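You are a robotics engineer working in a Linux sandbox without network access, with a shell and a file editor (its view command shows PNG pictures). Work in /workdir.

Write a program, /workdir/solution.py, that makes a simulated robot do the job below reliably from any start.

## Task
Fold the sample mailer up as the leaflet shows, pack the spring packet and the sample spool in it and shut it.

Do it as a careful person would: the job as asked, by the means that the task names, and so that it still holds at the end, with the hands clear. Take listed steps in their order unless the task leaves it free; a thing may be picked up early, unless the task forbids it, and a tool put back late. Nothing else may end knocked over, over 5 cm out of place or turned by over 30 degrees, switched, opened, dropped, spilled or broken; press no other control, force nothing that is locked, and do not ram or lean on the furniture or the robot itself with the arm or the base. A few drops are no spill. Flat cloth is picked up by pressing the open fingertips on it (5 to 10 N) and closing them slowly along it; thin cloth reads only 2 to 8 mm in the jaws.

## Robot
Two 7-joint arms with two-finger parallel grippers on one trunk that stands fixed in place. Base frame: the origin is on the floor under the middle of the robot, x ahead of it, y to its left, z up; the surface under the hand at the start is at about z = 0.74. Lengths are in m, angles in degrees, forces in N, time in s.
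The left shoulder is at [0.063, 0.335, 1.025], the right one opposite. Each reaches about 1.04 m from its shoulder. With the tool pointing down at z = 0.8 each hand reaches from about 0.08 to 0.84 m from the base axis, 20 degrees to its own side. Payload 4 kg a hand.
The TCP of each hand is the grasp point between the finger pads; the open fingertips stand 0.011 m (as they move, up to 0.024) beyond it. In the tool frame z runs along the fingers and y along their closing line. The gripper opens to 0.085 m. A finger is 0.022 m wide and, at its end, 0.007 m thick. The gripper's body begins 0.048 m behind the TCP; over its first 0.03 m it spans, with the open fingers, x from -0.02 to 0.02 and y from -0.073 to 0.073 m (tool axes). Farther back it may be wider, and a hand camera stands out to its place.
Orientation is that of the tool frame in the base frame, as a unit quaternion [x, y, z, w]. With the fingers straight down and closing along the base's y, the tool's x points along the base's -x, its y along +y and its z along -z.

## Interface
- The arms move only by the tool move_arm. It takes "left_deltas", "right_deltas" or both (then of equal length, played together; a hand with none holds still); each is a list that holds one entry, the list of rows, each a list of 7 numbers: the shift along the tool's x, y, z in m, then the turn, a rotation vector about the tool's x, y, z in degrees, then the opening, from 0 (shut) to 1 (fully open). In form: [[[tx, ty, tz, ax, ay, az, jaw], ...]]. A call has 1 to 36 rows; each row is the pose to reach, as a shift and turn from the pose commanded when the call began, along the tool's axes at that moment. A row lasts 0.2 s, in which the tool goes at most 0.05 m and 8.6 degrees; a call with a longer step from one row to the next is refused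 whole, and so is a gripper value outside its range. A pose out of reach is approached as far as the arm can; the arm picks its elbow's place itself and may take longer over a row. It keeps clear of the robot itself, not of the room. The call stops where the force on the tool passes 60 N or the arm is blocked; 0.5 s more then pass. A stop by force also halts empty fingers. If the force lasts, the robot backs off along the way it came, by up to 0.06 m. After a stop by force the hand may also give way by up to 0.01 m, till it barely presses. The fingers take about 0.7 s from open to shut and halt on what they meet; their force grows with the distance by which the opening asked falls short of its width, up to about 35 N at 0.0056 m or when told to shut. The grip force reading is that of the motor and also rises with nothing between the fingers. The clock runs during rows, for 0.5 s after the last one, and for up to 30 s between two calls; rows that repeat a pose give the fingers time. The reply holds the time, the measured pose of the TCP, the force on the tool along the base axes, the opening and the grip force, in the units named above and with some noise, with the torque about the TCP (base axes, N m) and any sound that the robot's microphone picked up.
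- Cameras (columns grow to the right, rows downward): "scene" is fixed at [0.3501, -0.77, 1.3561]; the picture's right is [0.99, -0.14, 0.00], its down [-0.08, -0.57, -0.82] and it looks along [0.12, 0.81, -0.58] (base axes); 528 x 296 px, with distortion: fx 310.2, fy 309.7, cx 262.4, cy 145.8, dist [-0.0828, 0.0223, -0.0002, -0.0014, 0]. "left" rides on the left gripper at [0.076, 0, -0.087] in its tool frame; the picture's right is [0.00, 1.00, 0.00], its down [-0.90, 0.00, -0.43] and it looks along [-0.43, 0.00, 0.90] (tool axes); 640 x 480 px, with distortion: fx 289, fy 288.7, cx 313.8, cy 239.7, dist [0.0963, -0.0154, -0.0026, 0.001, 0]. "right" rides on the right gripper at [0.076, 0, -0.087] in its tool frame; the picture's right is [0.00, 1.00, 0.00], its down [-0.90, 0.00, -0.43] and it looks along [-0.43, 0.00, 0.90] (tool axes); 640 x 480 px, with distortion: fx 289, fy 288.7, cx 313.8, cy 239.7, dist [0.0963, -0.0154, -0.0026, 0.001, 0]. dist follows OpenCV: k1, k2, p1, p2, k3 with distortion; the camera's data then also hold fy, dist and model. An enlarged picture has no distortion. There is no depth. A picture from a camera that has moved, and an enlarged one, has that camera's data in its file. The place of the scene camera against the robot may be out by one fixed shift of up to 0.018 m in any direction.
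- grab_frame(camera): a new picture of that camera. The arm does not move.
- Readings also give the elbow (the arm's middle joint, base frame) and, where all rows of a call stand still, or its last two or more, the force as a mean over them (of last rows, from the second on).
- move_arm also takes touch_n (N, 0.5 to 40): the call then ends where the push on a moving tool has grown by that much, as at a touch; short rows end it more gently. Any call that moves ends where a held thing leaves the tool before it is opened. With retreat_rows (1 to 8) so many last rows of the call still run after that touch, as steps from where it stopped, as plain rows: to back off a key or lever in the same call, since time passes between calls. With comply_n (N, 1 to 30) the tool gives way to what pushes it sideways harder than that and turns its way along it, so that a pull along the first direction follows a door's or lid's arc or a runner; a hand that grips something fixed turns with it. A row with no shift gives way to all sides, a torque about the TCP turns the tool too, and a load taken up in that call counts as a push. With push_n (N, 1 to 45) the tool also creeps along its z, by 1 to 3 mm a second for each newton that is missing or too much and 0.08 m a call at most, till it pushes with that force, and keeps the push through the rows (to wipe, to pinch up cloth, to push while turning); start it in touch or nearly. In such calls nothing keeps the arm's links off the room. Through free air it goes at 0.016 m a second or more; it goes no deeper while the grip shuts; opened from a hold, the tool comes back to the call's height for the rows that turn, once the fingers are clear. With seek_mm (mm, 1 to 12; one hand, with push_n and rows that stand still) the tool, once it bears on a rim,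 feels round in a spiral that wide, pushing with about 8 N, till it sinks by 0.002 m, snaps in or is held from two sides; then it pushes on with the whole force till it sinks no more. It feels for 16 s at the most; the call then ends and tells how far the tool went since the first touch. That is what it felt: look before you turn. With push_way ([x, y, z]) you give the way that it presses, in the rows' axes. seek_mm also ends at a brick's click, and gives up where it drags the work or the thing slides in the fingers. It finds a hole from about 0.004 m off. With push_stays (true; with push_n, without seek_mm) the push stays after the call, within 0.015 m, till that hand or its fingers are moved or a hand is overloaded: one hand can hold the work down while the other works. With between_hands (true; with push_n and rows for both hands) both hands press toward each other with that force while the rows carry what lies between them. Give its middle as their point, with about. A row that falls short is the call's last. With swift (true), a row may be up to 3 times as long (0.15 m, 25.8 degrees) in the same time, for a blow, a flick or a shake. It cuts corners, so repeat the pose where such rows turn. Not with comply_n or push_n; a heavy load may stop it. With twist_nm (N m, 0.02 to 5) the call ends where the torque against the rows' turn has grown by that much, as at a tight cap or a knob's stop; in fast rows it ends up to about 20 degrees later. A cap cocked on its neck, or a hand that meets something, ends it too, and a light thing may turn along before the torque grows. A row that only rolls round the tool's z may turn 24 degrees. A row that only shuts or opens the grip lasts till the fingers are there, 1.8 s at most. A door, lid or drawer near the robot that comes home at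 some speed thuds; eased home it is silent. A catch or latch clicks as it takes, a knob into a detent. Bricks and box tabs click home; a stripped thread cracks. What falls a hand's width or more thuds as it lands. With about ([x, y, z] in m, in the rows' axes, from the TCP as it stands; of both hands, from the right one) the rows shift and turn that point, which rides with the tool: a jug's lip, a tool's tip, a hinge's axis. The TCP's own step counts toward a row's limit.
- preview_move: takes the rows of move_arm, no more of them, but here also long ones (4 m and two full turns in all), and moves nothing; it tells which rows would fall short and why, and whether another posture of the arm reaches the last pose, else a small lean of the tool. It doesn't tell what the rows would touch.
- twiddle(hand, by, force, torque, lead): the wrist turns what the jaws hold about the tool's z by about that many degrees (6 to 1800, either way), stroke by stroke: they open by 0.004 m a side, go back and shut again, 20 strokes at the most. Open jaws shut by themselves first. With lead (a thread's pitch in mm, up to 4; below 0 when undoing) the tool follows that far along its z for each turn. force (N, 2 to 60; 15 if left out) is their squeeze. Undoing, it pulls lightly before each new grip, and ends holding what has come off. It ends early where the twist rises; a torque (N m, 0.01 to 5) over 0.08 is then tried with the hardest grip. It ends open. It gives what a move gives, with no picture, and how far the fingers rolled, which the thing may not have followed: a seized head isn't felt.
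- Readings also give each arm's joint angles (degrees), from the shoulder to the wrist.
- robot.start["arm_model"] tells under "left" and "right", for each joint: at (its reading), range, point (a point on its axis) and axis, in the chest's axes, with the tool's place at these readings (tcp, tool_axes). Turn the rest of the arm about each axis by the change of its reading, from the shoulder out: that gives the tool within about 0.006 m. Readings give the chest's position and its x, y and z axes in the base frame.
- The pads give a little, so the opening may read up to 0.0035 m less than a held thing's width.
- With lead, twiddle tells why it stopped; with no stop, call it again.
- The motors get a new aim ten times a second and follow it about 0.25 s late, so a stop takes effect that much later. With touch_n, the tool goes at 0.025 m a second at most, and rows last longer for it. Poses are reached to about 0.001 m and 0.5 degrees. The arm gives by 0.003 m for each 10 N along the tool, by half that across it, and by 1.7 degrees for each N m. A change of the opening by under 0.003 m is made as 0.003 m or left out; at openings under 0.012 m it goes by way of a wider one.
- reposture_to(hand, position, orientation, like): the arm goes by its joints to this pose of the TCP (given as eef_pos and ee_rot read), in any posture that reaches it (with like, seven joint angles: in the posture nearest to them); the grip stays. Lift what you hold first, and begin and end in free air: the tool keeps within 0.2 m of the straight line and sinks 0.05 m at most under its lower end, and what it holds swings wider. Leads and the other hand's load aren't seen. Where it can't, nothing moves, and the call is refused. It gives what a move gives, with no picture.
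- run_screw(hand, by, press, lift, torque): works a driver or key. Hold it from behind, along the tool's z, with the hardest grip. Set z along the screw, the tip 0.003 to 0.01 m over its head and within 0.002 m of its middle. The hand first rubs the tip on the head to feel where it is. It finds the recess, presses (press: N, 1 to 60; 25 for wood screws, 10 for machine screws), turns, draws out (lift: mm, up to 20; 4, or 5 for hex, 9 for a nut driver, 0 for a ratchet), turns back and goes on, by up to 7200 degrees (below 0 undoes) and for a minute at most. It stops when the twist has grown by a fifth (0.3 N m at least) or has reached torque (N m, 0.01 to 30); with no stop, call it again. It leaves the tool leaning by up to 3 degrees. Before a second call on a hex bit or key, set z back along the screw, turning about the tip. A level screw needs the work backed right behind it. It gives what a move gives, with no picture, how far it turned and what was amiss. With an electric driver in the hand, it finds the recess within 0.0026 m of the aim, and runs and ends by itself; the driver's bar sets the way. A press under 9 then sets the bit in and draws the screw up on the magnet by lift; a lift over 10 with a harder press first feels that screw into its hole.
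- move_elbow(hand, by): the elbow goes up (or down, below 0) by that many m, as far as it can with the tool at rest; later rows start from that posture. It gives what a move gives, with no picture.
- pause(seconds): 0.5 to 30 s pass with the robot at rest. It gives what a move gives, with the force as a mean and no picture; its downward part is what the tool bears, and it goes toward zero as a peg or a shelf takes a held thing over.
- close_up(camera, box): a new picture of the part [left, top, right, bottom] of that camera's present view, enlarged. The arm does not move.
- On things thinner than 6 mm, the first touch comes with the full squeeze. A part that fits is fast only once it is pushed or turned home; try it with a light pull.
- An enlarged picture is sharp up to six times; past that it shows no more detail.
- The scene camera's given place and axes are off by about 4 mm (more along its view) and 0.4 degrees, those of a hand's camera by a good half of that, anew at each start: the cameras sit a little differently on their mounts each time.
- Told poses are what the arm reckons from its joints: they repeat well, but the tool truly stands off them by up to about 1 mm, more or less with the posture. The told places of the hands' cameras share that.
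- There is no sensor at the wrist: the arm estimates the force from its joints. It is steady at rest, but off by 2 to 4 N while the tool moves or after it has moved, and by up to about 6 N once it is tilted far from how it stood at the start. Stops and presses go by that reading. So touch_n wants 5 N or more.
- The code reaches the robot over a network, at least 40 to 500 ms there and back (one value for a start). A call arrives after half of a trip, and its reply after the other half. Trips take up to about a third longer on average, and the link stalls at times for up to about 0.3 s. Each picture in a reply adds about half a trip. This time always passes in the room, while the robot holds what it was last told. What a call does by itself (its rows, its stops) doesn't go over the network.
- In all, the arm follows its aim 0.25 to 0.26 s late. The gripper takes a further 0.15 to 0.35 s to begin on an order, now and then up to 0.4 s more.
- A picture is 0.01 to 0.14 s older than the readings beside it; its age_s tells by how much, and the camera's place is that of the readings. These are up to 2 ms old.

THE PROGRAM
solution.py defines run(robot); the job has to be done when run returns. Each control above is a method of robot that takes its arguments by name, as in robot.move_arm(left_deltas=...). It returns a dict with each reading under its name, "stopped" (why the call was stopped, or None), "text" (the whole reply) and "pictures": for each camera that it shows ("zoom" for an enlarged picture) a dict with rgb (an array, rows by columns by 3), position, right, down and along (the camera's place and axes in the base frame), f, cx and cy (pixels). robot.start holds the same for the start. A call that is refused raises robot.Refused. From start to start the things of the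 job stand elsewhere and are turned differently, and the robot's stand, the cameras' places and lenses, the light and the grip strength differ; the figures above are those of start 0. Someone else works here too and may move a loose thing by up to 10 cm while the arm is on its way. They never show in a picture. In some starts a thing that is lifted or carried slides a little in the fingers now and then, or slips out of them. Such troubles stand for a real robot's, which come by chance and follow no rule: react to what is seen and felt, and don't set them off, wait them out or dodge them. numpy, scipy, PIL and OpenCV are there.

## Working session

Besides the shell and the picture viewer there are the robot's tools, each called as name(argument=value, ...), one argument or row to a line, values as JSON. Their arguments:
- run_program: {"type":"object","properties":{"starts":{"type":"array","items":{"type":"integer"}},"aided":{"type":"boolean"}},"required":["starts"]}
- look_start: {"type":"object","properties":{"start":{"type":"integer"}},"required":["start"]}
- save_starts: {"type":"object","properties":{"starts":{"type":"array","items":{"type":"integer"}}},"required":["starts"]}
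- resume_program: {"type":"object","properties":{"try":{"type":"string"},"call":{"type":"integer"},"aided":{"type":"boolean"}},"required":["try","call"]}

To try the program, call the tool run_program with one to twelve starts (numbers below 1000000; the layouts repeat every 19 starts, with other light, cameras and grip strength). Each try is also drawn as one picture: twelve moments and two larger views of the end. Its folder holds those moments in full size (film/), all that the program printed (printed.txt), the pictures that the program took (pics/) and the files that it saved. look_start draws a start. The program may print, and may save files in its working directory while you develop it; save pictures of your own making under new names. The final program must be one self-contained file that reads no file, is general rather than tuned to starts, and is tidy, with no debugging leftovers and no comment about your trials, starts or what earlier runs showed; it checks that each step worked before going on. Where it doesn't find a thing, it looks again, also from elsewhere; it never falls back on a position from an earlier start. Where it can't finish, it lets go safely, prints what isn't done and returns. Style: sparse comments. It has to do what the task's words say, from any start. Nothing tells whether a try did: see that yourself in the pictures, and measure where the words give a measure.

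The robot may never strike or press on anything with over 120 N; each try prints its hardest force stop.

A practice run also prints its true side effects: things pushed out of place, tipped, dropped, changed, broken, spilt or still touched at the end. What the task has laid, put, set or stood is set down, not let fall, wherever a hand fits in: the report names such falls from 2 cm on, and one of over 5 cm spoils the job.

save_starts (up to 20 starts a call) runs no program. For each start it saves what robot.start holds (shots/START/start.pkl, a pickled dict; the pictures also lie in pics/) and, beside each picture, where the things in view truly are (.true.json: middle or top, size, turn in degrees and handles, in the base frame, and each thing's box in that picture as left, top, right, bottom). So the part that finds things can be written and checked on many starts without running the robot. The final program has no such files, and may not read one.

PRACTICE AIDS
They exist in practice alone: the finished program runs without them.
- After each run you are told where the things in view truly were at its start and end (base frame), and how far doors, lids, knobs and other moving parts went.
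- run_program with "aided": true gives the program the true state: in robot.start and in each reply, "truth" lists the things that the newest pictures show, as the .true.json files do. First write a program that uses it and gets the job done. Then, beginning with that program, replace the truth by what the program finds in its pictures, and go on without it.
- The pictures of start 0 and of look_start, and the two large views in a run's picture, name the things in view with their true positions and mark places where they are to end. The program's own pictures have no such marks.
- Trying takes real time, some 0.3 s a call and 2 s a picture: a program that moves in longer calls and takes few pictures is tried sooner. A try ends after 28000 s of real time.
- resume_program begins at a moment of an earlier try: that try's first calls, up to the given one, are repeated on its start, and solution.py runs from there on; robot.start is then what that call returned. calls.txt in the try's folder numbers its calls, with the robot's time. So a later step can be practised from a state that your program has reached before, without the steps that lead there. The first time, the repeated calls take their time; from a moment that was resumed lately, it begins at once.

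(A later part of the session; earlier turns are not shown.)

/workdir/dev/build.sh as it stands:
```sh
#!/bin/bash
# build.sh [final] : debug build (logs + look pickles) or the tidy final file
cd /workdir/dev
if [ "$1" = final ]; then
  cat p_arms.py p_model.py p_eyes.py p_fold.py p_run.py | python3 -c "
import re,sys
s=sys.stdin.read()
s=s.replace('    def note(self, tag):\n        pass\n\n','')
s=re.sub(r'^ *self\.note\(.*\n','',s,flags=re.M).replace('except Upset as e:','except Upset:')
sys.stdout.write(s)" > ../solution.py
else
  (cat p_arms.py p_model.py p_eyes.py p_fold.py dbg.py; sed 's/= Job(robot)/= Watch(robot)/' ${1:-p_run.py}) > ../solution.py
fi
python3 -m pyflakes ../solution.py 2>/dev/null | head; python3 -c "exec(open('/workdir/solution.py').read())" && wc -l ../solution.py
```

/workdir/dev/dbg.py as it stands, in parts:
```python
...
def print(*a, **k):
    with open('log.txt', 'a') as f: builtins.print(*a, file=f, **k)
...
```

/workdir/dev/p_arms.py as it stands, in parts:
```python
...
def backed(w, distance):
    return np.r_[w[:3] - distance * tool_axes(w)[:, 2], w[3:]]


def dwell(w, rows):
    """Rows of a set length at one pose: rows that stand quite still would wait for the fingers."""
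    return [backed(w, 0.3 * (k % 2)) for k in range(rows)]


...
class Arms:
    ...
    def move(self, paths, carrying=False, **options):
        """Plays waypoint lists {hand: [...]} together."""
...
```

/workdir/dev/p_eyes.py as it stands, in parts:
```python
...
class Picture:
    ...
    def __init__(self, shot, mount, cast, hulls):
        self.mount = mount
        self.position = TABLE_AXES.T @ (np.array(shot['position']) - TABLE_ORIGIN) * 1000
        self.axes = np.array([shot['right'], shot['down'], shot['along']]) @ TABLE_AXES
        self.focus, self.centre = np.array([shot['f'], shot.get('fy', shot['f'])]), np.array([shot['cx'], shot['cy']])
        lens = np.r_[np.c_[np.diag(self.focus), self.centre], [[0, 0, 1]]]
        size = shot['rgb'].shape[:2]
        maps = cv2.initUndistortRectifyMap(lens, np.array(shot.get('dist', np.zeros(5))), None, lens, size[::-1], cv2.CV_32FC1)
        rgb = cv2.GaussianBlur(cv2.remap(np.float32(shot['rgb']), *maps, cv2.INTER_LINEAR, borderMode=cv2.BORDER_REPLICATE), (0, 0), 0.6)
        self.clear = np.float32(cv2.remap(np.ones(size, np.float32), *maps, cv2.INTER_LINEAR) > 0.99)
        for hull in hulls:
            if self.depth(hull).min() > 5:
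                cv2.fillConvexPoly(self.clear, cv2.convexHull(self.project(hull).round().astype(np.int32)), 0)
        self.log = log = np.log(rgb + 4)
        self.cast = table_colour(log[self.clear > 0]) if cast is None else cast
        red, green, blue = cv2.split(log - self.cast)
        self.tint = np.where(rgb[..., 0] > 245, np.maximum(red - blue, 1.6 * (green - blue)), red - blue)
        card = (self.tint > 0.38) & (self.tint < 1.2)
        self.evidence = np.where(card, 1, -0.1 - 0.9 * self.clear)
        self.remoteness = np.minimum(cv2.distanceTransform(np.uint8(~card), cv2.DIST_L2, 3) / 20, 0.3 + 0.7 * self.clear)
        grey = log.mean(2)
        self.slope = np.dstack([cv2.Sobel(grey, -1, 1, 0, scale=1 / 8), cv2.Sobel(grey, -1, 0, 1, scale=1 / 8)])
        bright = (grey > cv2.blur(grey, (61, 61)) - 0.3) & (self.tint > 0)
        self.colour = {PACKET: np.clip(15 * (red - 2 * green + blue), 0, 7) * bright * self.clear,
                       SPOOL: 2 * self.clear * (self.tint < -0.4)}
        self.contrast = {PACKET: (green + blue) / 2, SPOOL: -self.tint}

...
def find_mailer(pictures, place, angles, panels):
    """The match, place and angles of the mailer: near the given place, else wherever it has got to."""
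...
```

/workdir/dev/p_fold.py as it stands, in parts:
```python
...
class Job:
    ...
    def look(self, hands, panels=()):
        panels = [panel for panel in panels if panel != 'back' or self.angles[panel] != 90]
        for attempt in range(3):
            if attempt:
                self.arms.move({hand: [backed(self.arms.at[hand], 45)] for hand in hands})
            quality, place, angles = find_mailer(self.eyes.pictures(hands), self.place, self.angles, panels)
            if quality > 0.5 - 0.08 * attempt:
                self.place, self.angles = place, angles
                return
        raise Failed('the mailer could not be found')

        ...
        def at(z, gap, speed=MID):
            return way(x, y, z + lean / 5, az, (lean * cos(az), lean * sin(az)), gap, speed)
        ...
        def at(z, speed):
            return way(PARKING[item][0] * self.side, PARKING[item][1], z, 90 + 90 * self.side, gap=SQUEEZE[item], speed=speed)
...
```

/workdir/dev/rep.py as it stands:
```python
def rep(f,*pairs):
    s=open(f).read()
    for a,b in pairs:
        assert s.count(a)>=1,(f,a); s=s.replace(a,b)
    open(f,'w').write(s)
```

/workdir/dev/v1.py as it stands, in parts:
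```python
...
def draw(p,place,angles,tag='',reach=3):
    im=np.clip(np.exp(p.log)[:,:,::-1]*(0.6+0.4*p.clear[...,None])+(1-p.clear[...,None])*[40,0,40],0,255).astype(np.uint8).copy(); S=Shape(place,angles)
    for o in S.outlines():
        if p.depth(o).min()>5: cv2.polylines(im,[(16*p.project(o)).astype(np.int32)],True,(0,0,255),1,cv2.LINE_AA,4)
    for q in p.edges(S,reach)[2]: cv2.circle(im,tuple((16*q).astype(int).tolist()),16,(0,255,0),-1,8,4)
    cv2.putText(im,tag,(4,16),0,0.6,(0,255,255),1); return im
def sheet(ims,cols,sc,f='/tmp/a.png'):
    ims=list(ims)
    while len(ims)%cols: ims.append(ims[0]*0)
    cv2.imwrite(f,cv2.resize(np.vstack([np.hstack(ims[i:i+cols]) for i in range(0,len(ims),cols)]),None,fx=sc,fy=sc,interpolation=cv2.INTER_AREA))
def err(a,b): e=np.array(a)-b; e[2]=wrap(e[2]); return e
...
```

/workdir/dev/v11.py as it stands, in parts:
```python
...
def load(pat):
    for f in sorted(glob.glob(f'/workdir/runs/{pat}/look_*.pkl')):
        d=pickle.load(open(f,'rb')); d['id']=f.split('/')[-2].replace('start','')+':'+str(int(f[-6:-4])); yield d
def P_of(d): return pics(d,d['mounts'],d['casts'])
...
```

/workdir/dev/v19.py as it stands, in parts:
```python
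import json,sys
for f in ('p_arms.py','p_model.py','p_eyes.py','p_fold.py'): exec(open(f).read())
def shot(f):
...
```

```bash
cd /workdir/dev; cp p_eyes.py p_eyes_v4.py
python3 - <<'E'
from rep import rep
rep('p_eyes.py',("""        self.evidence = np.where(card, 1, -0.1 - 0.9 * self.clear)
""","""        washed_out = (rgb[..., :2].min(2) > 222) & (self.tint > 0.06)
        self.evidence = np.select([card, washed_out], [1, 0.4 * self.clear], -0.1 - 0.9 * self.clear)
"""))
E
python3 v19.py | grep -v '^('
cat > v23.py <<'E'
import sys
exec(open('v11.py').read()); exec(open(sys.argv[1]).read()); gain=float(sys.argv[2]); cv2.setNumThreads(1)
from multiprocessing import Pool
def one(r):
    out=[]; D=list(load(r))
    for j,d in enumerate(D):
        if not {'lid','tuck'}&set(d['panels']) or d['kind']=='survey_across': continue
        if gain!=1:
            s=d['pics'][0]; x=np.float32(s['rgb']); g=x.mean(2,keepdims=True)
            # bright faces get brighter, shadows stay
            x=x*(1+(gain-1)*np.clip((g-95)/50,0,1)); s['rgb']=np.uint8(np.minimum(x,244))
        q,pl,an=find_mailer(P_of(d),d['guess'],d['angles'],d['panels'])
        e={v:round(an[v]-d['truth']['sample mailer '+k]['now']) for k,v in PANEL_OF.items() if v in d['panels'] and 'sample mailer '+k in d['truth'] and not (v=='tuck' and an['lid']>80)}
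        out.append((d['id'],d['kind'],round(q,2),err(pl,d['place']),e))
    return out
runs=[r.split('/')[-1] for r in sorted(glob.glob('/workdir/runs/046*'))+glob.glob('/workdir/runs/044_start39')+glob.glob('/workdir/runs/045_start5*')]
with Pool(2) as P: res=sum(P.map(one,runs),[])
bad=[x for x in res if x[2]<0.5 or abs(x[3]).max()>8 or any(abs(v)>8 for v in x[4].values())]
print(sys.argv[1:],len(res),'bad',len(bad),'low q',sum(x[2]<0.5 for x in res),'angle',sum(any(abs(v)>8 for v in x[4].values()) for x in res))
for x in bad[:int(sys.argv[3])]: print('  ',*x)
E
export OMP_NUM_THREADS=1; time (for e in p_eyes_v4.py p_eyes.py; do for g in 1 2; do python3 v23.py $e $g 7; done; done)
```

```text
0.6900584795321637 [-3.25402847e+00  4.96623395e+02 -4.39414600e-01] 0.8958088422904066 51.356089143279384 [-0.03802633  0.01096988  0.02706504]
0.6617210682492581 [-3.49136588e+00  4.96160850e+02 -4.50346125e-01] 2.5455195038507443 51.013959911224944 [-0.03802633  0.01096988  0.02706504]
['p_eyes_v4.py', '1', '7'] 96 bad 0 low q 0 angle 0
['p_eyes_v4.py', '2', '7'] 96 bad 17 low q 1 angle 17
   046_2:44 view 0.76 [-0.9  1.  -0.6] {'lid': 1, 'tuck': -23}
   046_38:44 view 0.87 [-1.4 -0.6 -0.7] {'lid': 0, 'tuck': -24}
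   046_41:42 view 0.71 [-1.6  0.7 -0.5] {'lid': 0, 'tuck': -24}
   046_42:44 view 0.62 [ 2.2 -0.7 -0.1] {'lid': 88}
   046_42:46 view 0.79 [-1.1  0.8 -0.3] {'lid': 88}
   046_42:48 view 0.87 [-0.8  1.4 -0.4] {'lid': 0, 'tuck': -25}
   046_45:47 view 0.72 [-1.1  1.4 -0.5] {'lid': 87}
['p_eyes.py', '1', '7'] 96 bad 0 low q 0 angle 0
['p_eyes.py', '2', '7'] 96 bad 6 low q 1 angle 5
   046_42:48 view 0.78 [-0.8  1.3 -0.3] {'lid': 0, 'tuck': -50}
   046_47:44 view 0.71 [-1.1  0.1 -0.2] {'lid': 1, 'tuck': -24}
   046_54:44 view 0.69 [-1.9  2.9 -0.4] {'lid': 1, 'tuck': -18}
   044_39:42 view 0.25 [-0.4  2.3 -2.6] {'lid': 3}
   044_39:46 view 0.79 [-1.4  0.3 -0.5] {'lid': 1, 'tuck': -26}
   045_51:44 view 0.75 [-0.9  1.9 -0.9] {'lid': 0, 'tuck': -49}
real	1m27.681s
user	2m47.857s
sys	0m2.765s
```

```bash
cd /workdir/dev; grep -n "washed" p_eyes.py
cat > v24.py <<'E'
exec(open('v11.py').read())
ims=[];ev=[]
for i in sys.argv[1:]:
    r,n=i.split(':'); d=pickle.load(open(f'/workdir/runs/{r.replace("_","_start")}/look_{n}.pkl','rb'))
    s=d['pics'][0]; x=np.float32(s['rgb']); g=x.mean(2,keepdims=True); x=x*(1+np.clip((g-95)/50,0,1)); s['rgb']=np.uint8(np.minimum(x,244))
    P=P_of(d); q,pl,an=find_mailer(P,d['guess'],d['angles'],d['panels'])
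    ims.append(draw(P[0],pl,an)[:330,200:440]); ev.append(cv2.cvtColor(np.uint8(127+127*P[0].evidence[:330,200:440]),cv2.COLOR_GRAY2BGR))
sheet(ims+ev,len(ims),1)
E
python3 v24.py 046_42:48 046_47:44 046_54:44 044_39:42 044_39:46 045_51:44
```

```text
83:        washed_out = (rgb[..., :2].min(2) > 222) & (self.tint > 0.06)
84:        self.evidence = np.select([card, washed_out], [1, 0.4 * self.clear], -0.1 - 0.9 * self.clear)
```

View /tmp/a.png

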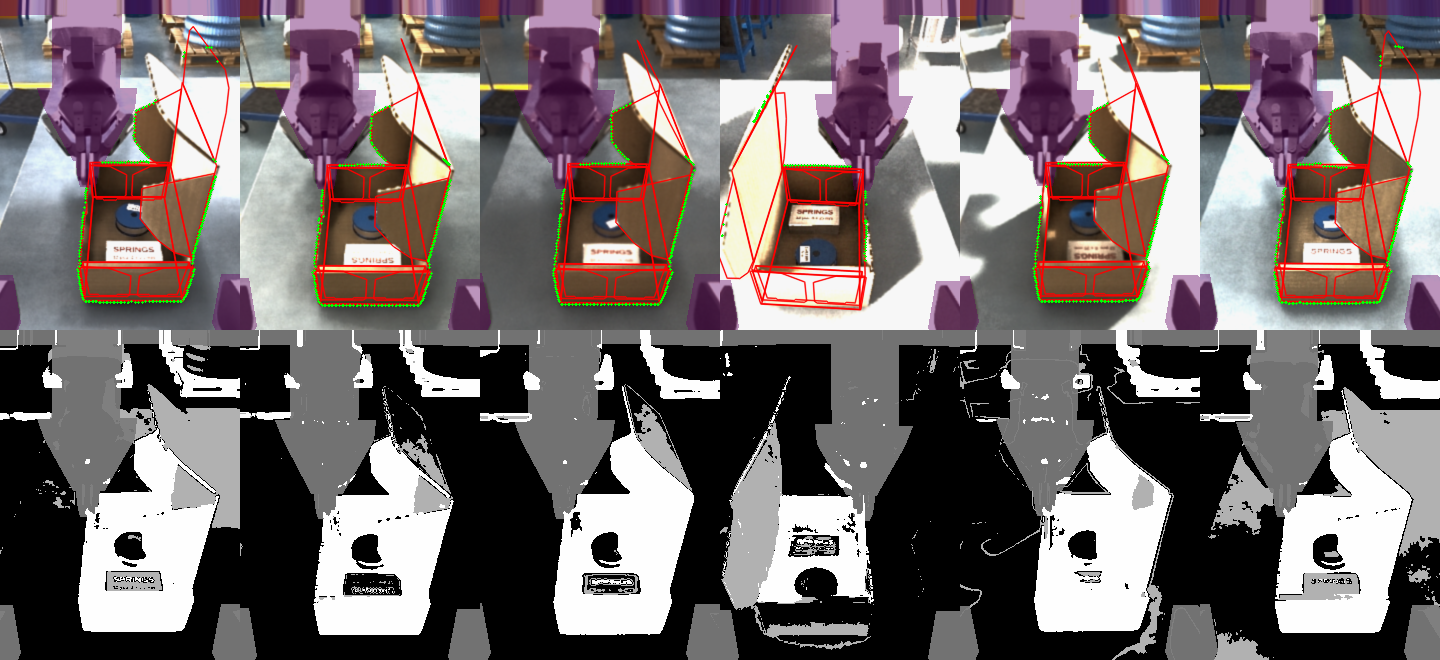

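```bash
cd /workdir/dev; export OMP_NUM_THREADS=1
python3 - <<'E'
s=open('p_eyes.py').read()
a="""        washed_out = (rgb[..., :2].min(2) > 222) & (self.tint > 0.06)
        self.evidence = np.select([card, washed_out], [1, 0.4 * self.clear], -0.1 - 0.9 * self.clear)
"""
open('/tmp/ea.py','w').write(s.replace(a,"""        washed_out = rgb[..., :2].min(2) > 222
        self.evidence = np.select([card, washed_out], [1, 0], -0.1 - 0.9 * self.clear)
"""))
open('/tmp/eb.py','w').write(s.replace(a,"""        washed_out = cv2.dilate(rgb[..., :2].min(2), np.ones((5, 5))) > 222
        self.evidence = np.select([card, washed_out], [1, self.tint * self.clear], -0.1 - 0.9 * self.clear)
"""))
E
for e in /tmp/ea.py /tmp/eb.py; do for g in 1 1.5 2; do python3 v23.py $e $g 3; done; done; python3 v23.py p_eyes.py 1.5 3
```

```text
['/tmp/ea.py', '1', '3'] 96 bad 0 low q 0 angle 0
['/tmp/ea.py', '1.5', '3'] 96 bad 1 low q 0 angle 1
   044_39:46 view 0.81 [-1.4  0.9 -0.8] {'lid': 1, 'tuck': -42}
['/tmp/ea.py', '2', '3'] 96 bad 2 low q 1 angle 2
   044_39:42 view 0.38 [58.8 -2.7  3.9] {'lid': 90}
   044_39:46 view 0.79 [-1.5  0.2 -0.5] {'lid': 0, 'tuck': -39}
['/tmp/eb.py', '1', '3'] 96 bad 0 low q 0 angle 0
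['/tmp/eb.py', '1.5', '3'] 96 bad 1 low q 0 angle 1
   044_39:46 view 0.8 [-1.5  0.7 -0.8] {'lid': 0, 'tuck': -40}
['/tmp/eb.py', '2', '3'] 96 bad 2 low q 1 angle 2
   044_39:42 view 0.38 [58.8 -2.7  3.9] {'lid': 90}
   044_39:46 view 0.8 [-1.3  0.3 -0.4] {'lid': 1, 'tuck': -43}
['p_eyes.py', '1.5', '3'] 96 bad 1 low q 0 angle 1
   044_39:46 view 0.76 [-1.4  0.9 -0.8] {'lid': 1, 'tuck': -26}
```

```bash
cd /workdir/dev; cp /tmp/ea.py p_eyes.py; python3 - <<'E'
from rep import rep
s=open('p_fold.py').read()
if 'steeper(' not in s:
    rep('p_fold.py',("self.arms.move({hand: [backed(self.arms.at[hand], 45)] for hand in hands})","self.arms.move({hand: [backed(steeper(self.arms.at[hand]), 45)] for hand in hands})"))
    rep('p_arms.py',("def dwell(w, rows):","""def steeper(w):
    return np.r_[w[:4], 0.82 * w[4:6], w[6:]]


def dwell(w, rows):"""))
E
python3 v19.py | grep -v '^('; ./build.sh final; cp ../solution.py final_v5.py; diff final_v4.py final_v5.py
```

```text
0.6900584795321637 [-3.25402847e+00  4.96623395e+02 -4.39414600e-01] 0.8958088422904066 51.356089143279384 [-0.03802633  0.01096988  0.02706504]
0.6617210682492581 [-3.49136588e+00  4.96160850e+02 -4.50346125e-01] 2.5455195038507443 51.013959911224944 [-0.03802633  0.01096988  0.02706504]
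1064 ../solution.py
76a77,80
> def steeper(w):
>     return np.r_[w[:4], 0.82 * w[4:6], w[6:]]
> 
> 
290c294,295
<         self.evidence = np.where(card, 1, -0.1 - 0.9 * self.clear)
---
>         washed_out = rgb[..., :2].min(2) > 222
>         self.evidence = np.select([card, washed_out], [1, 0], -0.1 - 0.9 * self.clear)
591c596
<                 self.arms.move({hand: [backed(self.arms.at[hand], 45)] for hand in hands})
---
>                 self.arms.move({hand: [backed(steeper(self.arms.at[hand]), 45)] for hand in hands})
```

run_program(
  starts=[139,154,157,159,161,164,166,168,171,177,180,183],
)

```text
start 139: the program ran to its end; ended at 640 s after 271 calls; force stops 0; side effects: none; picture: runs/060_start139/film.png
truly, at the start (base frame, m): sample mailer middle [0.553, 0.037, 0.741], turned 109.0 degrees; spring packet middle [0.394, -0.276, 0.749], turned 112.0 degrees; sample mailer inside top [0.549, 0.036, 0.743], turned 109.0 degrees; sample spool middle [0.344, 0.221, 0.749], turned 161.0 degrees; sample mailer left back ear middle [0.51, -0.1, 0.741], turned to 0.0 degrees (shut 90.0, open 0.0); sample mailer left lid wing middle [0.423, -0.12, 0.741], turned to 0.0 degrees (shut 90.0, open 0.0); sample mailer left inner wall middle [0.618, -0.146, 0.741], turned to 0.0 degrees (shut 90.0, open 0.0); sample mailer left wall top middle [0.606, -0.114, 0.741], turned to 0.0 degrees (shut 90.0, open 0.0); sample mailer right inner wall middle [0.489, 0.22, 0.741], turned to 0.0 degrees (shut 90.0, open 0.0); sample mailer right wall top middle [0.5, 0.188, 0.741], turned to 0.0 degrees (shut 90.0, open 0.0); sample mailer left outer wall middle [0.595, -0.081, 0.741], turned to -0.0 degrees (shut 90.0, open 0.0); sample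 mailer right outer wall middle [0.512, 0.155, 0.741], turned to -0.0 degrees (shut 90.0, open 0.0); sample mailer right front ear middle [0.597, 0.174, 0.741], turned to -0.0 degrees (shut 90.0, open 0.0); sample mailer right back ear middle [0.433, 0.117, 0.741], turned to 0.0 degrees (shut 90.0, open 0.0); sample mailer back wall middle [0.47, 0.008, 0.741], turned to -0.0 degrees (shut 90.0, open 0.0); sample mailer lid middle [0.389, -0.021, 0.741], turned to -0.0 degrees (shut 90.0, open 0.0)
truly, at the end (base frame, m): sample mailer middle [0.505, -0.001, 0.741], turned -89.0 degrees; sample mailer right wall top middle [0.506, -0.091, 0.805], turned to 89.3 degrees (shut 90.0, open 0.0); sample mailer left wall top middle [0.504, 0.089, 0.805], turned to 90.1 degrees (shut 90.0, open 0.0); sample mailer right outer wall middle [0.506, -0.095, 0.773], turned to 89.6 degrees (shut 90.0, open 0.0); sample mailer left outer wall middle [0.504, 0.093, 0.773], turned to 89.6 degrees (shut 90.0, open 0.0); sample mailer right inner wall middle [0.506, -0.087, 0.774], turned to 90.0 degrees (shut 90.0, open 0.0); sample mailer right lid wing middle [0.507, -0.078, 0.779], turned to 101.1 degrees (shut 90.0, open 0.0); sample mailer left inner wall middle [0.504, 0.085, 0.774], turned to 89.2 degrees (shut 90.0, open 0.0); sample mailer left lid wing middle [0.505, 0.077, 0.779], turned to 101.1 degrees (shut 90.0, open 0.0); sample mailer lid middle [0.505, -0.001, 0.802], turned to 91.5 degrees (shut 90.0, open 0.0); sample mailer front wall middle [0.448, -0.002, 0.773], turned to 89.3 degrees (shut 90.0, open 0.0); sample mailer tuck flap middle [0.451, -0.002, 0.772], turned to 88.1 degrees (shut 90.0, open 0.0); sample mailer back wall middle [0.561, 0.0, 0.773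], turned to 90.9 degrees (shut 90.0, open 0.0); leaflet middle [0.826, 0.005, 0.873], turned -83.0 degrees
truly, parts that move: sample mailer left back ear turns from 90 (shut) to 0 (open) degrees: 0 at the start, -34.3 to 161.4 on the way, 89.5 at the end; sample mailer left lid wing turns from 90 (shut) to 0 (open) degrees: 0 at the start, -1.4 to 172 on the way, 101.1 at the end; sample mailer left inner wall turns from 90 (shut) to 0 (open) degrees: 0 at the start, 0 to 101.7 on the way, 89.2 at the end; sample mailer left wall top turns from 90 (shut) to 0 (open) degrees: 0 at the start, -0.1 to 99.4 on the way, 90.1 at the end; sample mailer right inner wall turns from 90 (shut) to 0 (open) degrees: 0 at the start, 0 to 98.4 on the way, 90 at the end; sample mailer right wall top turns from 90 (shut) to 0 (open) degrees: 0 at the start, 0 to 99 on the way, 89.3 at the end; sample mailer left outer wall turns from 90 (shut) to 0 (open) degrees: -0 at the start, -0 to 90.4 on the way, 89.6 at the end; sample mailer right outer wall turns from 90 (shut) to 0 (open) degrees: -0 at the start, -0 to 90.4 on the way, 89.6 at the end

start 154: the program ran to its end; ended at 690 s after 274 calls; force stops 0; side effects: none; picture: runs/060_start154/film.png
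truly, at the start (base frame, m): sample mailer middle [0.361, -0.114, 0.741], turned -79.0 degrees; spring packet middle [0.561, -0.376, 0.749], turned 77.0 degrees; sample mailer inside top [0.365, -0.113, 0.743], turned -79.0 degrees; sample spool middle [0.584, 0.118, 0.749], turned -2.0 degrees; sample mailer right inner wall middle [0.398, -0.305, 0.741], turned to 0.0 degrees (shut 90.0, open 0.0); sample mailer right wall top middle [0.391, -0.271, 0.741], turned to 0.0 degrees (shut 90.0, open 0.0); sample mailer right back ear middle [0.468, -0.21, 0.741], turned to 0.0 degrees (shut 90.0, open 0.0); sample mailer right outer wall middle [0.385, -0.237, 0.741], turned to -0.0 degrees (shut 90.0, open 0.0); sample mailer right lid wing middle [0.552, -0.184, 0.741], turned to 0.0 degrees (shut 90.0, open 0.0); sample mailer right front ear middle [0.298, -0.243, 0.741], turned to -0.0 degrees (shut 90.0, open 0.0); sample mailer back wall middle [0.447, -0.097, 0.741], turned to -0.0 degrees (shut 90.0, open 0.0); sample mailer lid middle [0.532, -0.081, 0.741], turned to -0.0 degrees (shut 90.0, open 0.0); sample mailer front wall middle [0.275, -0.131, 0.741], turned to -0.0 degrees (shut 90.0, open 0.0); sample mailer tuck flap middle [0.613, -0.065, 0.741], turned to -0.0 degrees (shut 90.0, open 0.0)
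truly, at the end (base frame, m): sample mailer middle [0.507, 0.003, 0.741], turned -89.0 degrees; sample mailer left wall top middle [0.504, 0.093, 0.805], turned to 87.6 degrees (shut 90.0, open 0.0); sample mailer right wall top middle [0.509, -0.087, 0.805], turned to 88.5 degrees (shut 90.0, open 0.0); sample mailer left outer wall middle [0.504, 0.096, 0.773], turned to 89.6 degrees (shut 90.0, open 0.0); sample mailer right outer wall middle [0.509, -0.091, 0.773], turned to 89.6 degrees (shut 90.0, open 0.0); sample mailer left inner wall middle [0.504, 0.089, 0.774], turned to 91.8 degrees (shut 90.0, open 0.0); sample mailer left lid wing middle [0.506, 0.08, 0.779], turned to 101.2 degrees (shut 90.0, open 0.0); sample mailer right lid wing middle [0.51, -0.077, 0.779], turned to 94.3 degrees (shut 90.0, open 0.0); sample mailer right inner wall middle [0.509, -0.083, 0.774], turned to 90.8 degrees (shut 90.0, open 0.0); sample mailer lid middle [0.507, 0.003, 0.802], turned to 91.5 degrees (shut 90.0, open 0.0); sample mailer front wall middle [0.45, 0.001, 0.773], turned to 89.3 degrees (shut 90.0, open 0.0); sample mailer tuck flap middle [0.453, 0.001, 0.772], turned to 88.1 degrees (shut 90.0, open 0.0); sample mailer back wall middle [0.563, 0.004, 0.773], turned to 90.9 degrees (shut 90.0, open 0.0); leaflet middle [0.832, -0.135, 0.873], turned -81.0 degrees
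truly, parts that move: sample mailer right inner wall turns from 90 (shut) to 0 (open) degrees: 0 at the start, 0 to 106.7 on the way, 90.8 at the end; sample mailer right wall top turns from 90 (shut) to 0 (open) degrees: 0 at the start, -0.1 to 99.5 on the way, 88.5 at the end; sample mailer right back ear turns from 90 (shut) to 0 (open) degrees: 0 at the start, -29.7 to 169 on the way, 89.5 at the end; sample mailer right outer wall turns from 90 (shut) to 0 (open) degrees: -0 at the start, -0 to 90.4 on the way, 89.6 at the end; sample mailer right lid wing turns from 90 (shut) to 0 (open) degrees: 0 at the start, -1.5 to 172 on the way, 94.3 at the end; sample mailer right front ear turns from 90 (shut) to 0 (open) degrees: -0 at the start, -30.7 to 161.8 on the way, 89.5 at the end; sample mailer back wall turns from 90 (shut) to 0 (open) degrees: -0 at the start, -0 to 148.6 on the way, 90.9 at the end; sample mailer lid turns from 90 (shut) to 0 (open) degrees: -0 at the start, -1.3 to 91.5 on the way, 91.5 at the end

start 157: the program ran to its end; ended at 666 s after 262 calls; force stops 0; side effects: none; picture: runs/060_start157/film.png
truly, at the start (base frame, m): sample mailer middle [0.534, 0.087, 0.741], turned -46.0 degrees; spring packet middle [0.685, -0.292, 0.749], turned -98.0 degrees; sample mailer inside top [0.537, 0.09, 0.743], turned -46.0 degrees; sample spool middle [0.635, 0.423, 0.749], turned 23.0 degrees; sample mailer left lid wing middle [0.586, 0.284, 0.741], turned to 0.0 degrees (shut 90.0, open 0.0); sample mailer left back ear middle [0.516, 0.23, 0.741], turned to 0.0 degrees (shut 90.0, open 0.0); sample mailer left inner wall middle [0.399, 0.227, 0.741], turned to 0.0 degrees (shut 90.0, open 0.0); sample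 mailer left wall top middle [0.423, 0.202, 0.741], turned to 0.0 degrees (shut 90.0, open 0.0); sample mailer right front ear middle [0.551, -0.056, 0.741], turned to -0.0 degrees (shut 90.0, open 0.0); sample mailer left outer wall middle [0.447, 0.177, 0.741], turned to -0.0 degrees (shut 90.0, open 0.0); sample mailer front wall middle [0.471, 0.026, 0.741], turned to 0.0 degrees (shut 90.0, open 0.0); sample mailer lid middle [0.659, 0.208, 0.741], turned to -0.0 degrees (shut 90.0, open 0.0); sample mailer tuck flap middle [0.719, 0.266, 0.741], turned to -0.0 degrees (shut 90.0, open 0.0); sample mailer back wall middle [0.597, 0.148, 0.741], turned to -0.0 degrees (shut 90.0, open 0.0); sample mailer right outer wall middle [0.621, -0.003, 0.741], turned to -0.0 degrees (shut 90.0, open 0.0); sample mailer right wall top middle [0.645, -0.028, 0.741], turned to 0.0 degrees (shut 90.0, open 0.0)
truly, at the end (base frame, m): sample mailer middle [0.507, 0.001, 0.741], turned -88.0 degrees; sample mailer right wall top middle [0.51, -0.089, 0.805], turned to 87.1 degrees (shut 90.0, open 0.0); sample mailer left wall top middle [0.505, 0.091, 0.805], turned to 86.7 degrees (shut 90.0, open 0.0); sample mailer right outer wall middle [0.51, -0.092, 0.773], turned to 89.6 degrees (shut 90.0, open 0.0); sample mailer left outer wall middle [0.505, 0.095, 0.773], turned to 89.6 degrees (shut 90.0, open 0.0); sample mailer right lid wing middle [0.51, -0.079, 0.779], turned to 94.5 degrees (shut 90.0, open 0.0); sample mailer right inner wall middle [0.51, -0.085, 0.774], turned to 92.3 degrees (shut 90.0, open 0.0); sample mailer left inner wall middle [0.505, 0.087, 0.774], turned to 92.7 degrees (shut 90.0, open 0.0); sample mailer lid middle [0.508, 0.001, 0.802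], turned to 91.3 degrees (shut 90.0, open 0.0); sample mailer front wall middle [0.45, 0.0, 0.773], turned to 89.3 degrees (shut 90.0, open 0.0); sample mailer tuck flap middle [0.453, 0.0, 0.772], turned to 88.2 degrees (shut 90.0, open 0.0); sample mailer back wall middle [0.563, 0.003, 0.773], turned to 91.1 degrees (shut 90.0, open 0.0)
truly, parts that move: sample mailer left lid wing turns from 90 (shut) to 0 (open) degrees: 0 at the start, -0.1 to 172 on the way, 101.3 at the end; sample mailer left back ear turns from 90 (shut) to 0 (open) degrees: 0 at the start, -35.5 to 161.2 on the way, 89.5 at the end; sample mailer left inner wall turns from 90 (shut) to 0 (open) degrees: 0 at the start, -0.5 to 101.6 on the way, 92.7 at the end; sample mailer left wall top turns from 90 (shut) to 0 (open) degrees: 0 at the start, -0.7 to 99.3 on the way, 86.7 at the end; sample mailer right front ear turns from 90 (shut) to 0 (open) degrees: -0 at the start, -34.4 to 165.6 on the way, 89.5 at the end; sample mailer left outer wall turns from 90 (shut) to 0 (open) degrees: -0 at the start, -1.8 to 90.4 on the way, 89.6 at the end; sample mailer front wall turns from 90 (shut) to 0 (open) degrees: 0 at the start, 0 to 148.5 on the way, 89.3 at the end; sample mailer lid turns from 90 (shut) to 0 (open) degrees: -0 at the start, -1.4 to 91.4 on the way, 91.3 at the end

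start 159: the program ran to its end; ended at 624 s after 265 calls; force stops 0; side effects: none; picture: runs/060_start159/film.png
truly, at the start (base frame, m): sample mailer middle [0.414, 0.038, 0.741], turned -64.0 degrees; spring packet middle [0.317, -0.26, 0.749], turned -143.0 degrees; sample mailer inside top [0.418, 0.04, 0.743], turned -64.0 degrees; sample spool middle [0.594, 0.263, 0.749], turned 148.0 degrees; sample mailer left lid wing middle [0.525, 0.209, 0.741], turned to 0.0 degrees (shut 90.0, open 0.0); sample mailer left back ear middle [0.442, 0.179, 0.741], turned to 0.0 degrees (shut 90.0, open 0.0); sample mailer lid middle [0.571, 0.114, 0.741], turned to -0.0 degrees (shut 90.0, open 0.0); sample mailer back wall middle [0.493, 0.077, 0.741], turned to -0.0 degrees (shut 90.0, open 0.0); sample mailer tuck flap middle [0.645, 0.15, 0.741], turned to -0.0 degrees (shut 90.0, open 0.0); sample mailer left outer wall middle [0.359, 0.151, 0.741], turned to -0.0 degrees (shut 90.0, open 0.0); sample mailer left wall top middle [0.344, 0.182, 0.741], turned to 0.0 degrees (shut 90.0, open 0.0); sample mailer left inner wall middle [0.329, 0.213, 0.741], turned to 0.0 degrees (shut 90.0, open 0.0); sample mailer right lid wing middle [0.617, 0.02, 0.741], turned to 0.0 degrees (shut 90.0, open 0.0); sample mailer right back ear middle [0.542, -0.027, 0.741], turned to 0.0 degrees (shut 90.0, open 0.0); sample mailer right inner wall middle [0.499, -0.137, 0.741], turned to 0.0 degrees (shut 90.0, open 0.0); sample mailer right front ear middle [0.386, -0.103, 0.741], turned to -0.0 degrees (shut 90.0, open 0.0)
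truly, at the end (base frame, m): sample mailer middle [0.505, -0.002, 0.741], turned -89.0 degrees; sample mailer left wall top middle [0.504, 0.088, 0.805], turned to 86.9 degrees (shut 90.0, open 0.0); sample mailer right wall top middle [0.507, -0.092, 0.805], turned to 83.0 degrees (shut 90.0, open 0.0); sample mailer left outer wall middle [0.504, 0.092, 0.773], turned to 89.6 degrees (shut 90.0, open 0.0); sample mailer right outer wall middle [0.507, -0.095, 0.773], turned to 89.6 degrees (shut 90.0, open 0.0); sample mailer left inner wall middle [0.504, 0.085, 0.774], turned to 92.5 degrees (shut 90.0, open 0.0); sample mailer left lid wing middle [0.505, 0.076, 0.779], turned to 101.1 degrees (shut 90.0, open 0.0); sample mailer right inner wall middle [0.507, -0.088, 0.774], turned to 96.3 degrees (shut 90.0, open 0.0); sample mailer right lid wing middle [0.508, -0.079, 0.779], turned to 101.0 degrees (shut 90.0, open 0.0); sample mailer lid middle [0.506, -0.002, 0.802], turned to 91.4 degrees (shut 90.0, open 0.0); sample mailer front wall middle [0.448, -0.003, 0.773], turned to 89.3 degrees (shut 90.0, open 0.0); sample mailer tuck flap middle [0.452, -0.003, 0.772], turned to 88.1 degrees (shut 90.0, open 0.0); sample mailer back wall middle [0.561, -0.001, 0.773], turned to 91.0 degrees (shut 90.0, open 0.0); leaflet middle [0.815, -0.139, 0.873], turned -96.0 degrees
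truly, parts that move: sample mailer left lid wing turns from 90 (shut) to 0 (open) degrees: 0 at the start, -0.4 to 172 on the way, 101.1 at the end; sample mailer left back ear turns from 90 (shut) to 0 (open) degrees: 0 at the start, -28.1 to 160.7 on the way, 89.5 at the end; sample mailer lid turns from 90 (shut) to 0 (open) degrees: -0 at the start, -1.5 to 91.4 on the way, 91.4 at the end; sample mailer back wall turns from 90 (shut) to 0 (open) degrees: -0 at the start, -0 to 148.2 on the way, 91 at the end; sample mailer tuck flap turns from 90 (shut) to 0 (open) degrees: -0 at the start, -0 to 115.3 on the way, 88.1 at the end; sample mailer left outer wall turns from 90 (shut) to 0 (open) degrees: -0 at the start, -0.5 to 90.4 on the way, 89.6 at the end; sample mailer left wall top turns from 90 (shut) to 0 (open) degrees: 0 at the start, 0 to 98.8 on the way, 86.9 at the end; sample mailer left inner wall turns from 90 (shut) to 0 (open) degrees: 0 at the start, 0 to 100.6 on the way, 92.5 at the end

start 161: the program ran to its end; ended at 666 s after 274 calls; force stops 0; side effects: none; picture: runs/060_start161/film.png
truly, at the start (base frame, m): sample mailer middle [0.615, -0.087, 0.741], turned 114.0 degrees; spring packet middle [0.459, -0.356, 0.749], turned -21.0 degrees; sample mailer inside top [0.611, -0.089, 0.743], turned 114.0 degrees; sample spool middle [0.446, 0.083, 0.749], turned -117.0 degrees; sample mailer right inner wall middle [0.536, 0.09, 0.741], turned to 0.0 degrees (shut 90.0, open 0.0); sample mailer right wall top middle [0.55, 0.059, 0.741], turned to 0.0 degrees (shut 90.0, open 0.0); sample mailer right outer wall middle [0.564, 0.027, 0.741], turned to -0.0 degrees (shut 90.0, open 0.0); sample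 mailer right front ear middle [0.647, 0.053, 0.741], turned to -0.0 degrees (shut 90.0, open 0.0); sample mailer right back ear middle [0.489, -0.017, 0.741], turned to 0.0 degrees (shut 90.0, open 0.0); sample mailer right lid wing middle [0.412, -0.062, 0.741], turned to 0.0 degrees (shut 90.0, open 0.0); sample mailer left lid wing middle [0.497, -0.254, 0.741], turned to 0.0 degrees (shut 90.0, open 0.0); sample mailer front wall middle [0.695, -0.052, 0.741], turned to 0.0 degrees (shut 90.0, open 0.0); sample mailer back wall middle [0.534, -0.123, 0.741], turned to -0.0 degrees (shut 90.0, open 0.0); sample mailer left back ear middle [0.582, -0.227, 0.741], turned to 0.0 degrees (shut 90.0, open 0.0); leaflet middle [0.882, 0.073, 0.873], turned -91.0 degrees; sample mailer left inner wall middle [0.693, -0.265, 0.741], turned to 0.0 degrees (shut 90.0, open 0.0)
truly, at the end (base frame, m): sample mailer middle [0.508, 0.002, 0.741], turned -89.0 degrees; sample mailer left wall top middle [0.506, 0.092, 0.805], turned to 87.0 degrees (shut 90.0, open 0.0); sample mailer right wall top middle [0.51, -0.089, 0.805], turned to 87.5 degrees (shut 90.0, open 0.0); sample mailer left outer wall middle [0.506, 0.095, 0.773], turned to 89.6 degrees (shut 90.0, open 0.0); sample mailer right outer wall middle [0.51, -0.092, 0.773], turned to 89.6 degrees (shut 90.0, open 0.0); sample mailer left inner wall middle [0.506, 0.088, 0.774], turned to 92.4 degrees (shut 90.0, open 0.0); sample mailer right inner wall middle [0.51, -0.085, 0.774], turned to 91.8 degrees (shut 90.0, open 0.0); sample mailer left lid wing middle [0.507, 0.079, 0.779], turned to 101.1 degrees (shut 90.0, open 0.0); sample mailer right lid wing middle [0.51, -0.076, 0.779], turned to 101.1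 degrees (shut 90.0, open 0.0); sample mailer lid middle [0.508, 0.002, 0.802], turned to 91.4 degrees (shut 90.0, open 0.0); sample mailer front wall middle [0.451, 0.0, 0.773], turned to 89.3 degrees (shut 90.0, open 0.0); sample mailer tuck flap middle [0.454, 0.0, 0.772], turned to 88.2 degrees (shut 90.0, open 0.0); sample mailer back wall middle [0.564, 0.003, 0.773], turned to 91.0 degrees (shut 90.0, open 0.0); leaflet middle [0.882, 0.073, 0.873], turned -91.0 degrees
truly, parts that move: sample mailer right inner wall turns from 90 (shut) to 0 (open) degrees: 0 at the start, 0 to 102.1 on the way, 91.8 at the end; sample mailer right wall top turns from 90 (shut) to 0 (open) degrees: 0 at the start, 0 to 98.9 on the way, 87.5 at the end; sample mailer right outer wall turns from 90 (shut) to 0 (open) degrees: -0 at the start, -0.7 to 90.4 on the way, 89.6 at the end; sample mailer right front ear turns from 90 (shut) to 0 (open) degrees: -0 at the start, -32.8 to 167.2 on the way, 89.5 at the end; sample mailer right back ear turns from 90 (shut) to 0 (open) degrees: 0 at the start, -28.2 to 161.5 on the way, 89.5 at the end; sample mailer right lid wing turns from 90 (shut) to 0 (open) degrees: 0 at the start, -0.7 to 172 on the way, 101.1 at the end; sample mailer left lid wing turns from 90 (shut) to 0 (open) degrees: 0 at the start, -1.5 to 172 on the way, 101.1 at the end; sample mailer front wall turns from 90 (shut) to 0 (open) degrees: 0 at the start, 0 to 148.1 on the way, 89.3 at the end

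start 164: the program ran to its end; ended at 670 s after 302 calls; force stops 0; side effects: none; picture: runs/060_start164/film.png
truly, at the start (base frame, m): sample mailer middle [0.528, -0.039, 0.741], turned 148.0 degrees; spring packet middle [0.513, -0.348, 0.749], turned 62.0 degrees; sample mailer inside top [0.526, -0.042, 0.743], turned 148.0 degrees; sample spool middle [0.392, 0.304, 0.749], turned 57.0 degrees; sample mailer left lid wing middle [0.525, -0.243, 0.741], turned to 0.0 degrees (shut 90.0, open 0.0); sample mailer left back ear middle [0.58, -0.173, 0.741], turned to 0.0 degrees (shut 90.0, open 0.0); sample mailer lid middle [0.436, -0.187, 0.741], turned to -0.0 degrees (shut 90.0, open 0.0); sample mailer back wall middle [0.481, -0.114, 0.741], turned to -0.0 degrees (shut 90.0, open 0.0); sample mailer tuck flap middle [0.392, -0.257, 0.741], turned to -0.0 degrees (shut 90.0, open 0.0); sample mailer left outer wall middle [0.634, -0.105, 0.741], turned to -0.0 degrees (shut 90.0, open 0.0); sample mailer left wall top middle [0.664, -0.123, 0.741], turned to 0.0 degrees (shut 90.0, open 0.0); sample mailer left inner wall middle [0.693, -0.142, 0.741], turned to 0.0 degrees (shut 90.0, open 0.0); sample mailer right lid wing middle [0.346, -0.132, 0.741], turned to 0.0 degrees (shut 90.0, open 0.0); sample mailer right front ear middle [0.476, 0.095, 0.741], turned to -0.0 degrees (shut 90.0, open 0.0); sample mailer right back ear middle [0.385, -0.052, 0.741], turned to 0.0 degrees (shut 90.0, open 0.0); sample mailer right wall top middle [0.392, 0.045, 0.741], turned to 0.0 degrees (shut 90.0, open 0.0)
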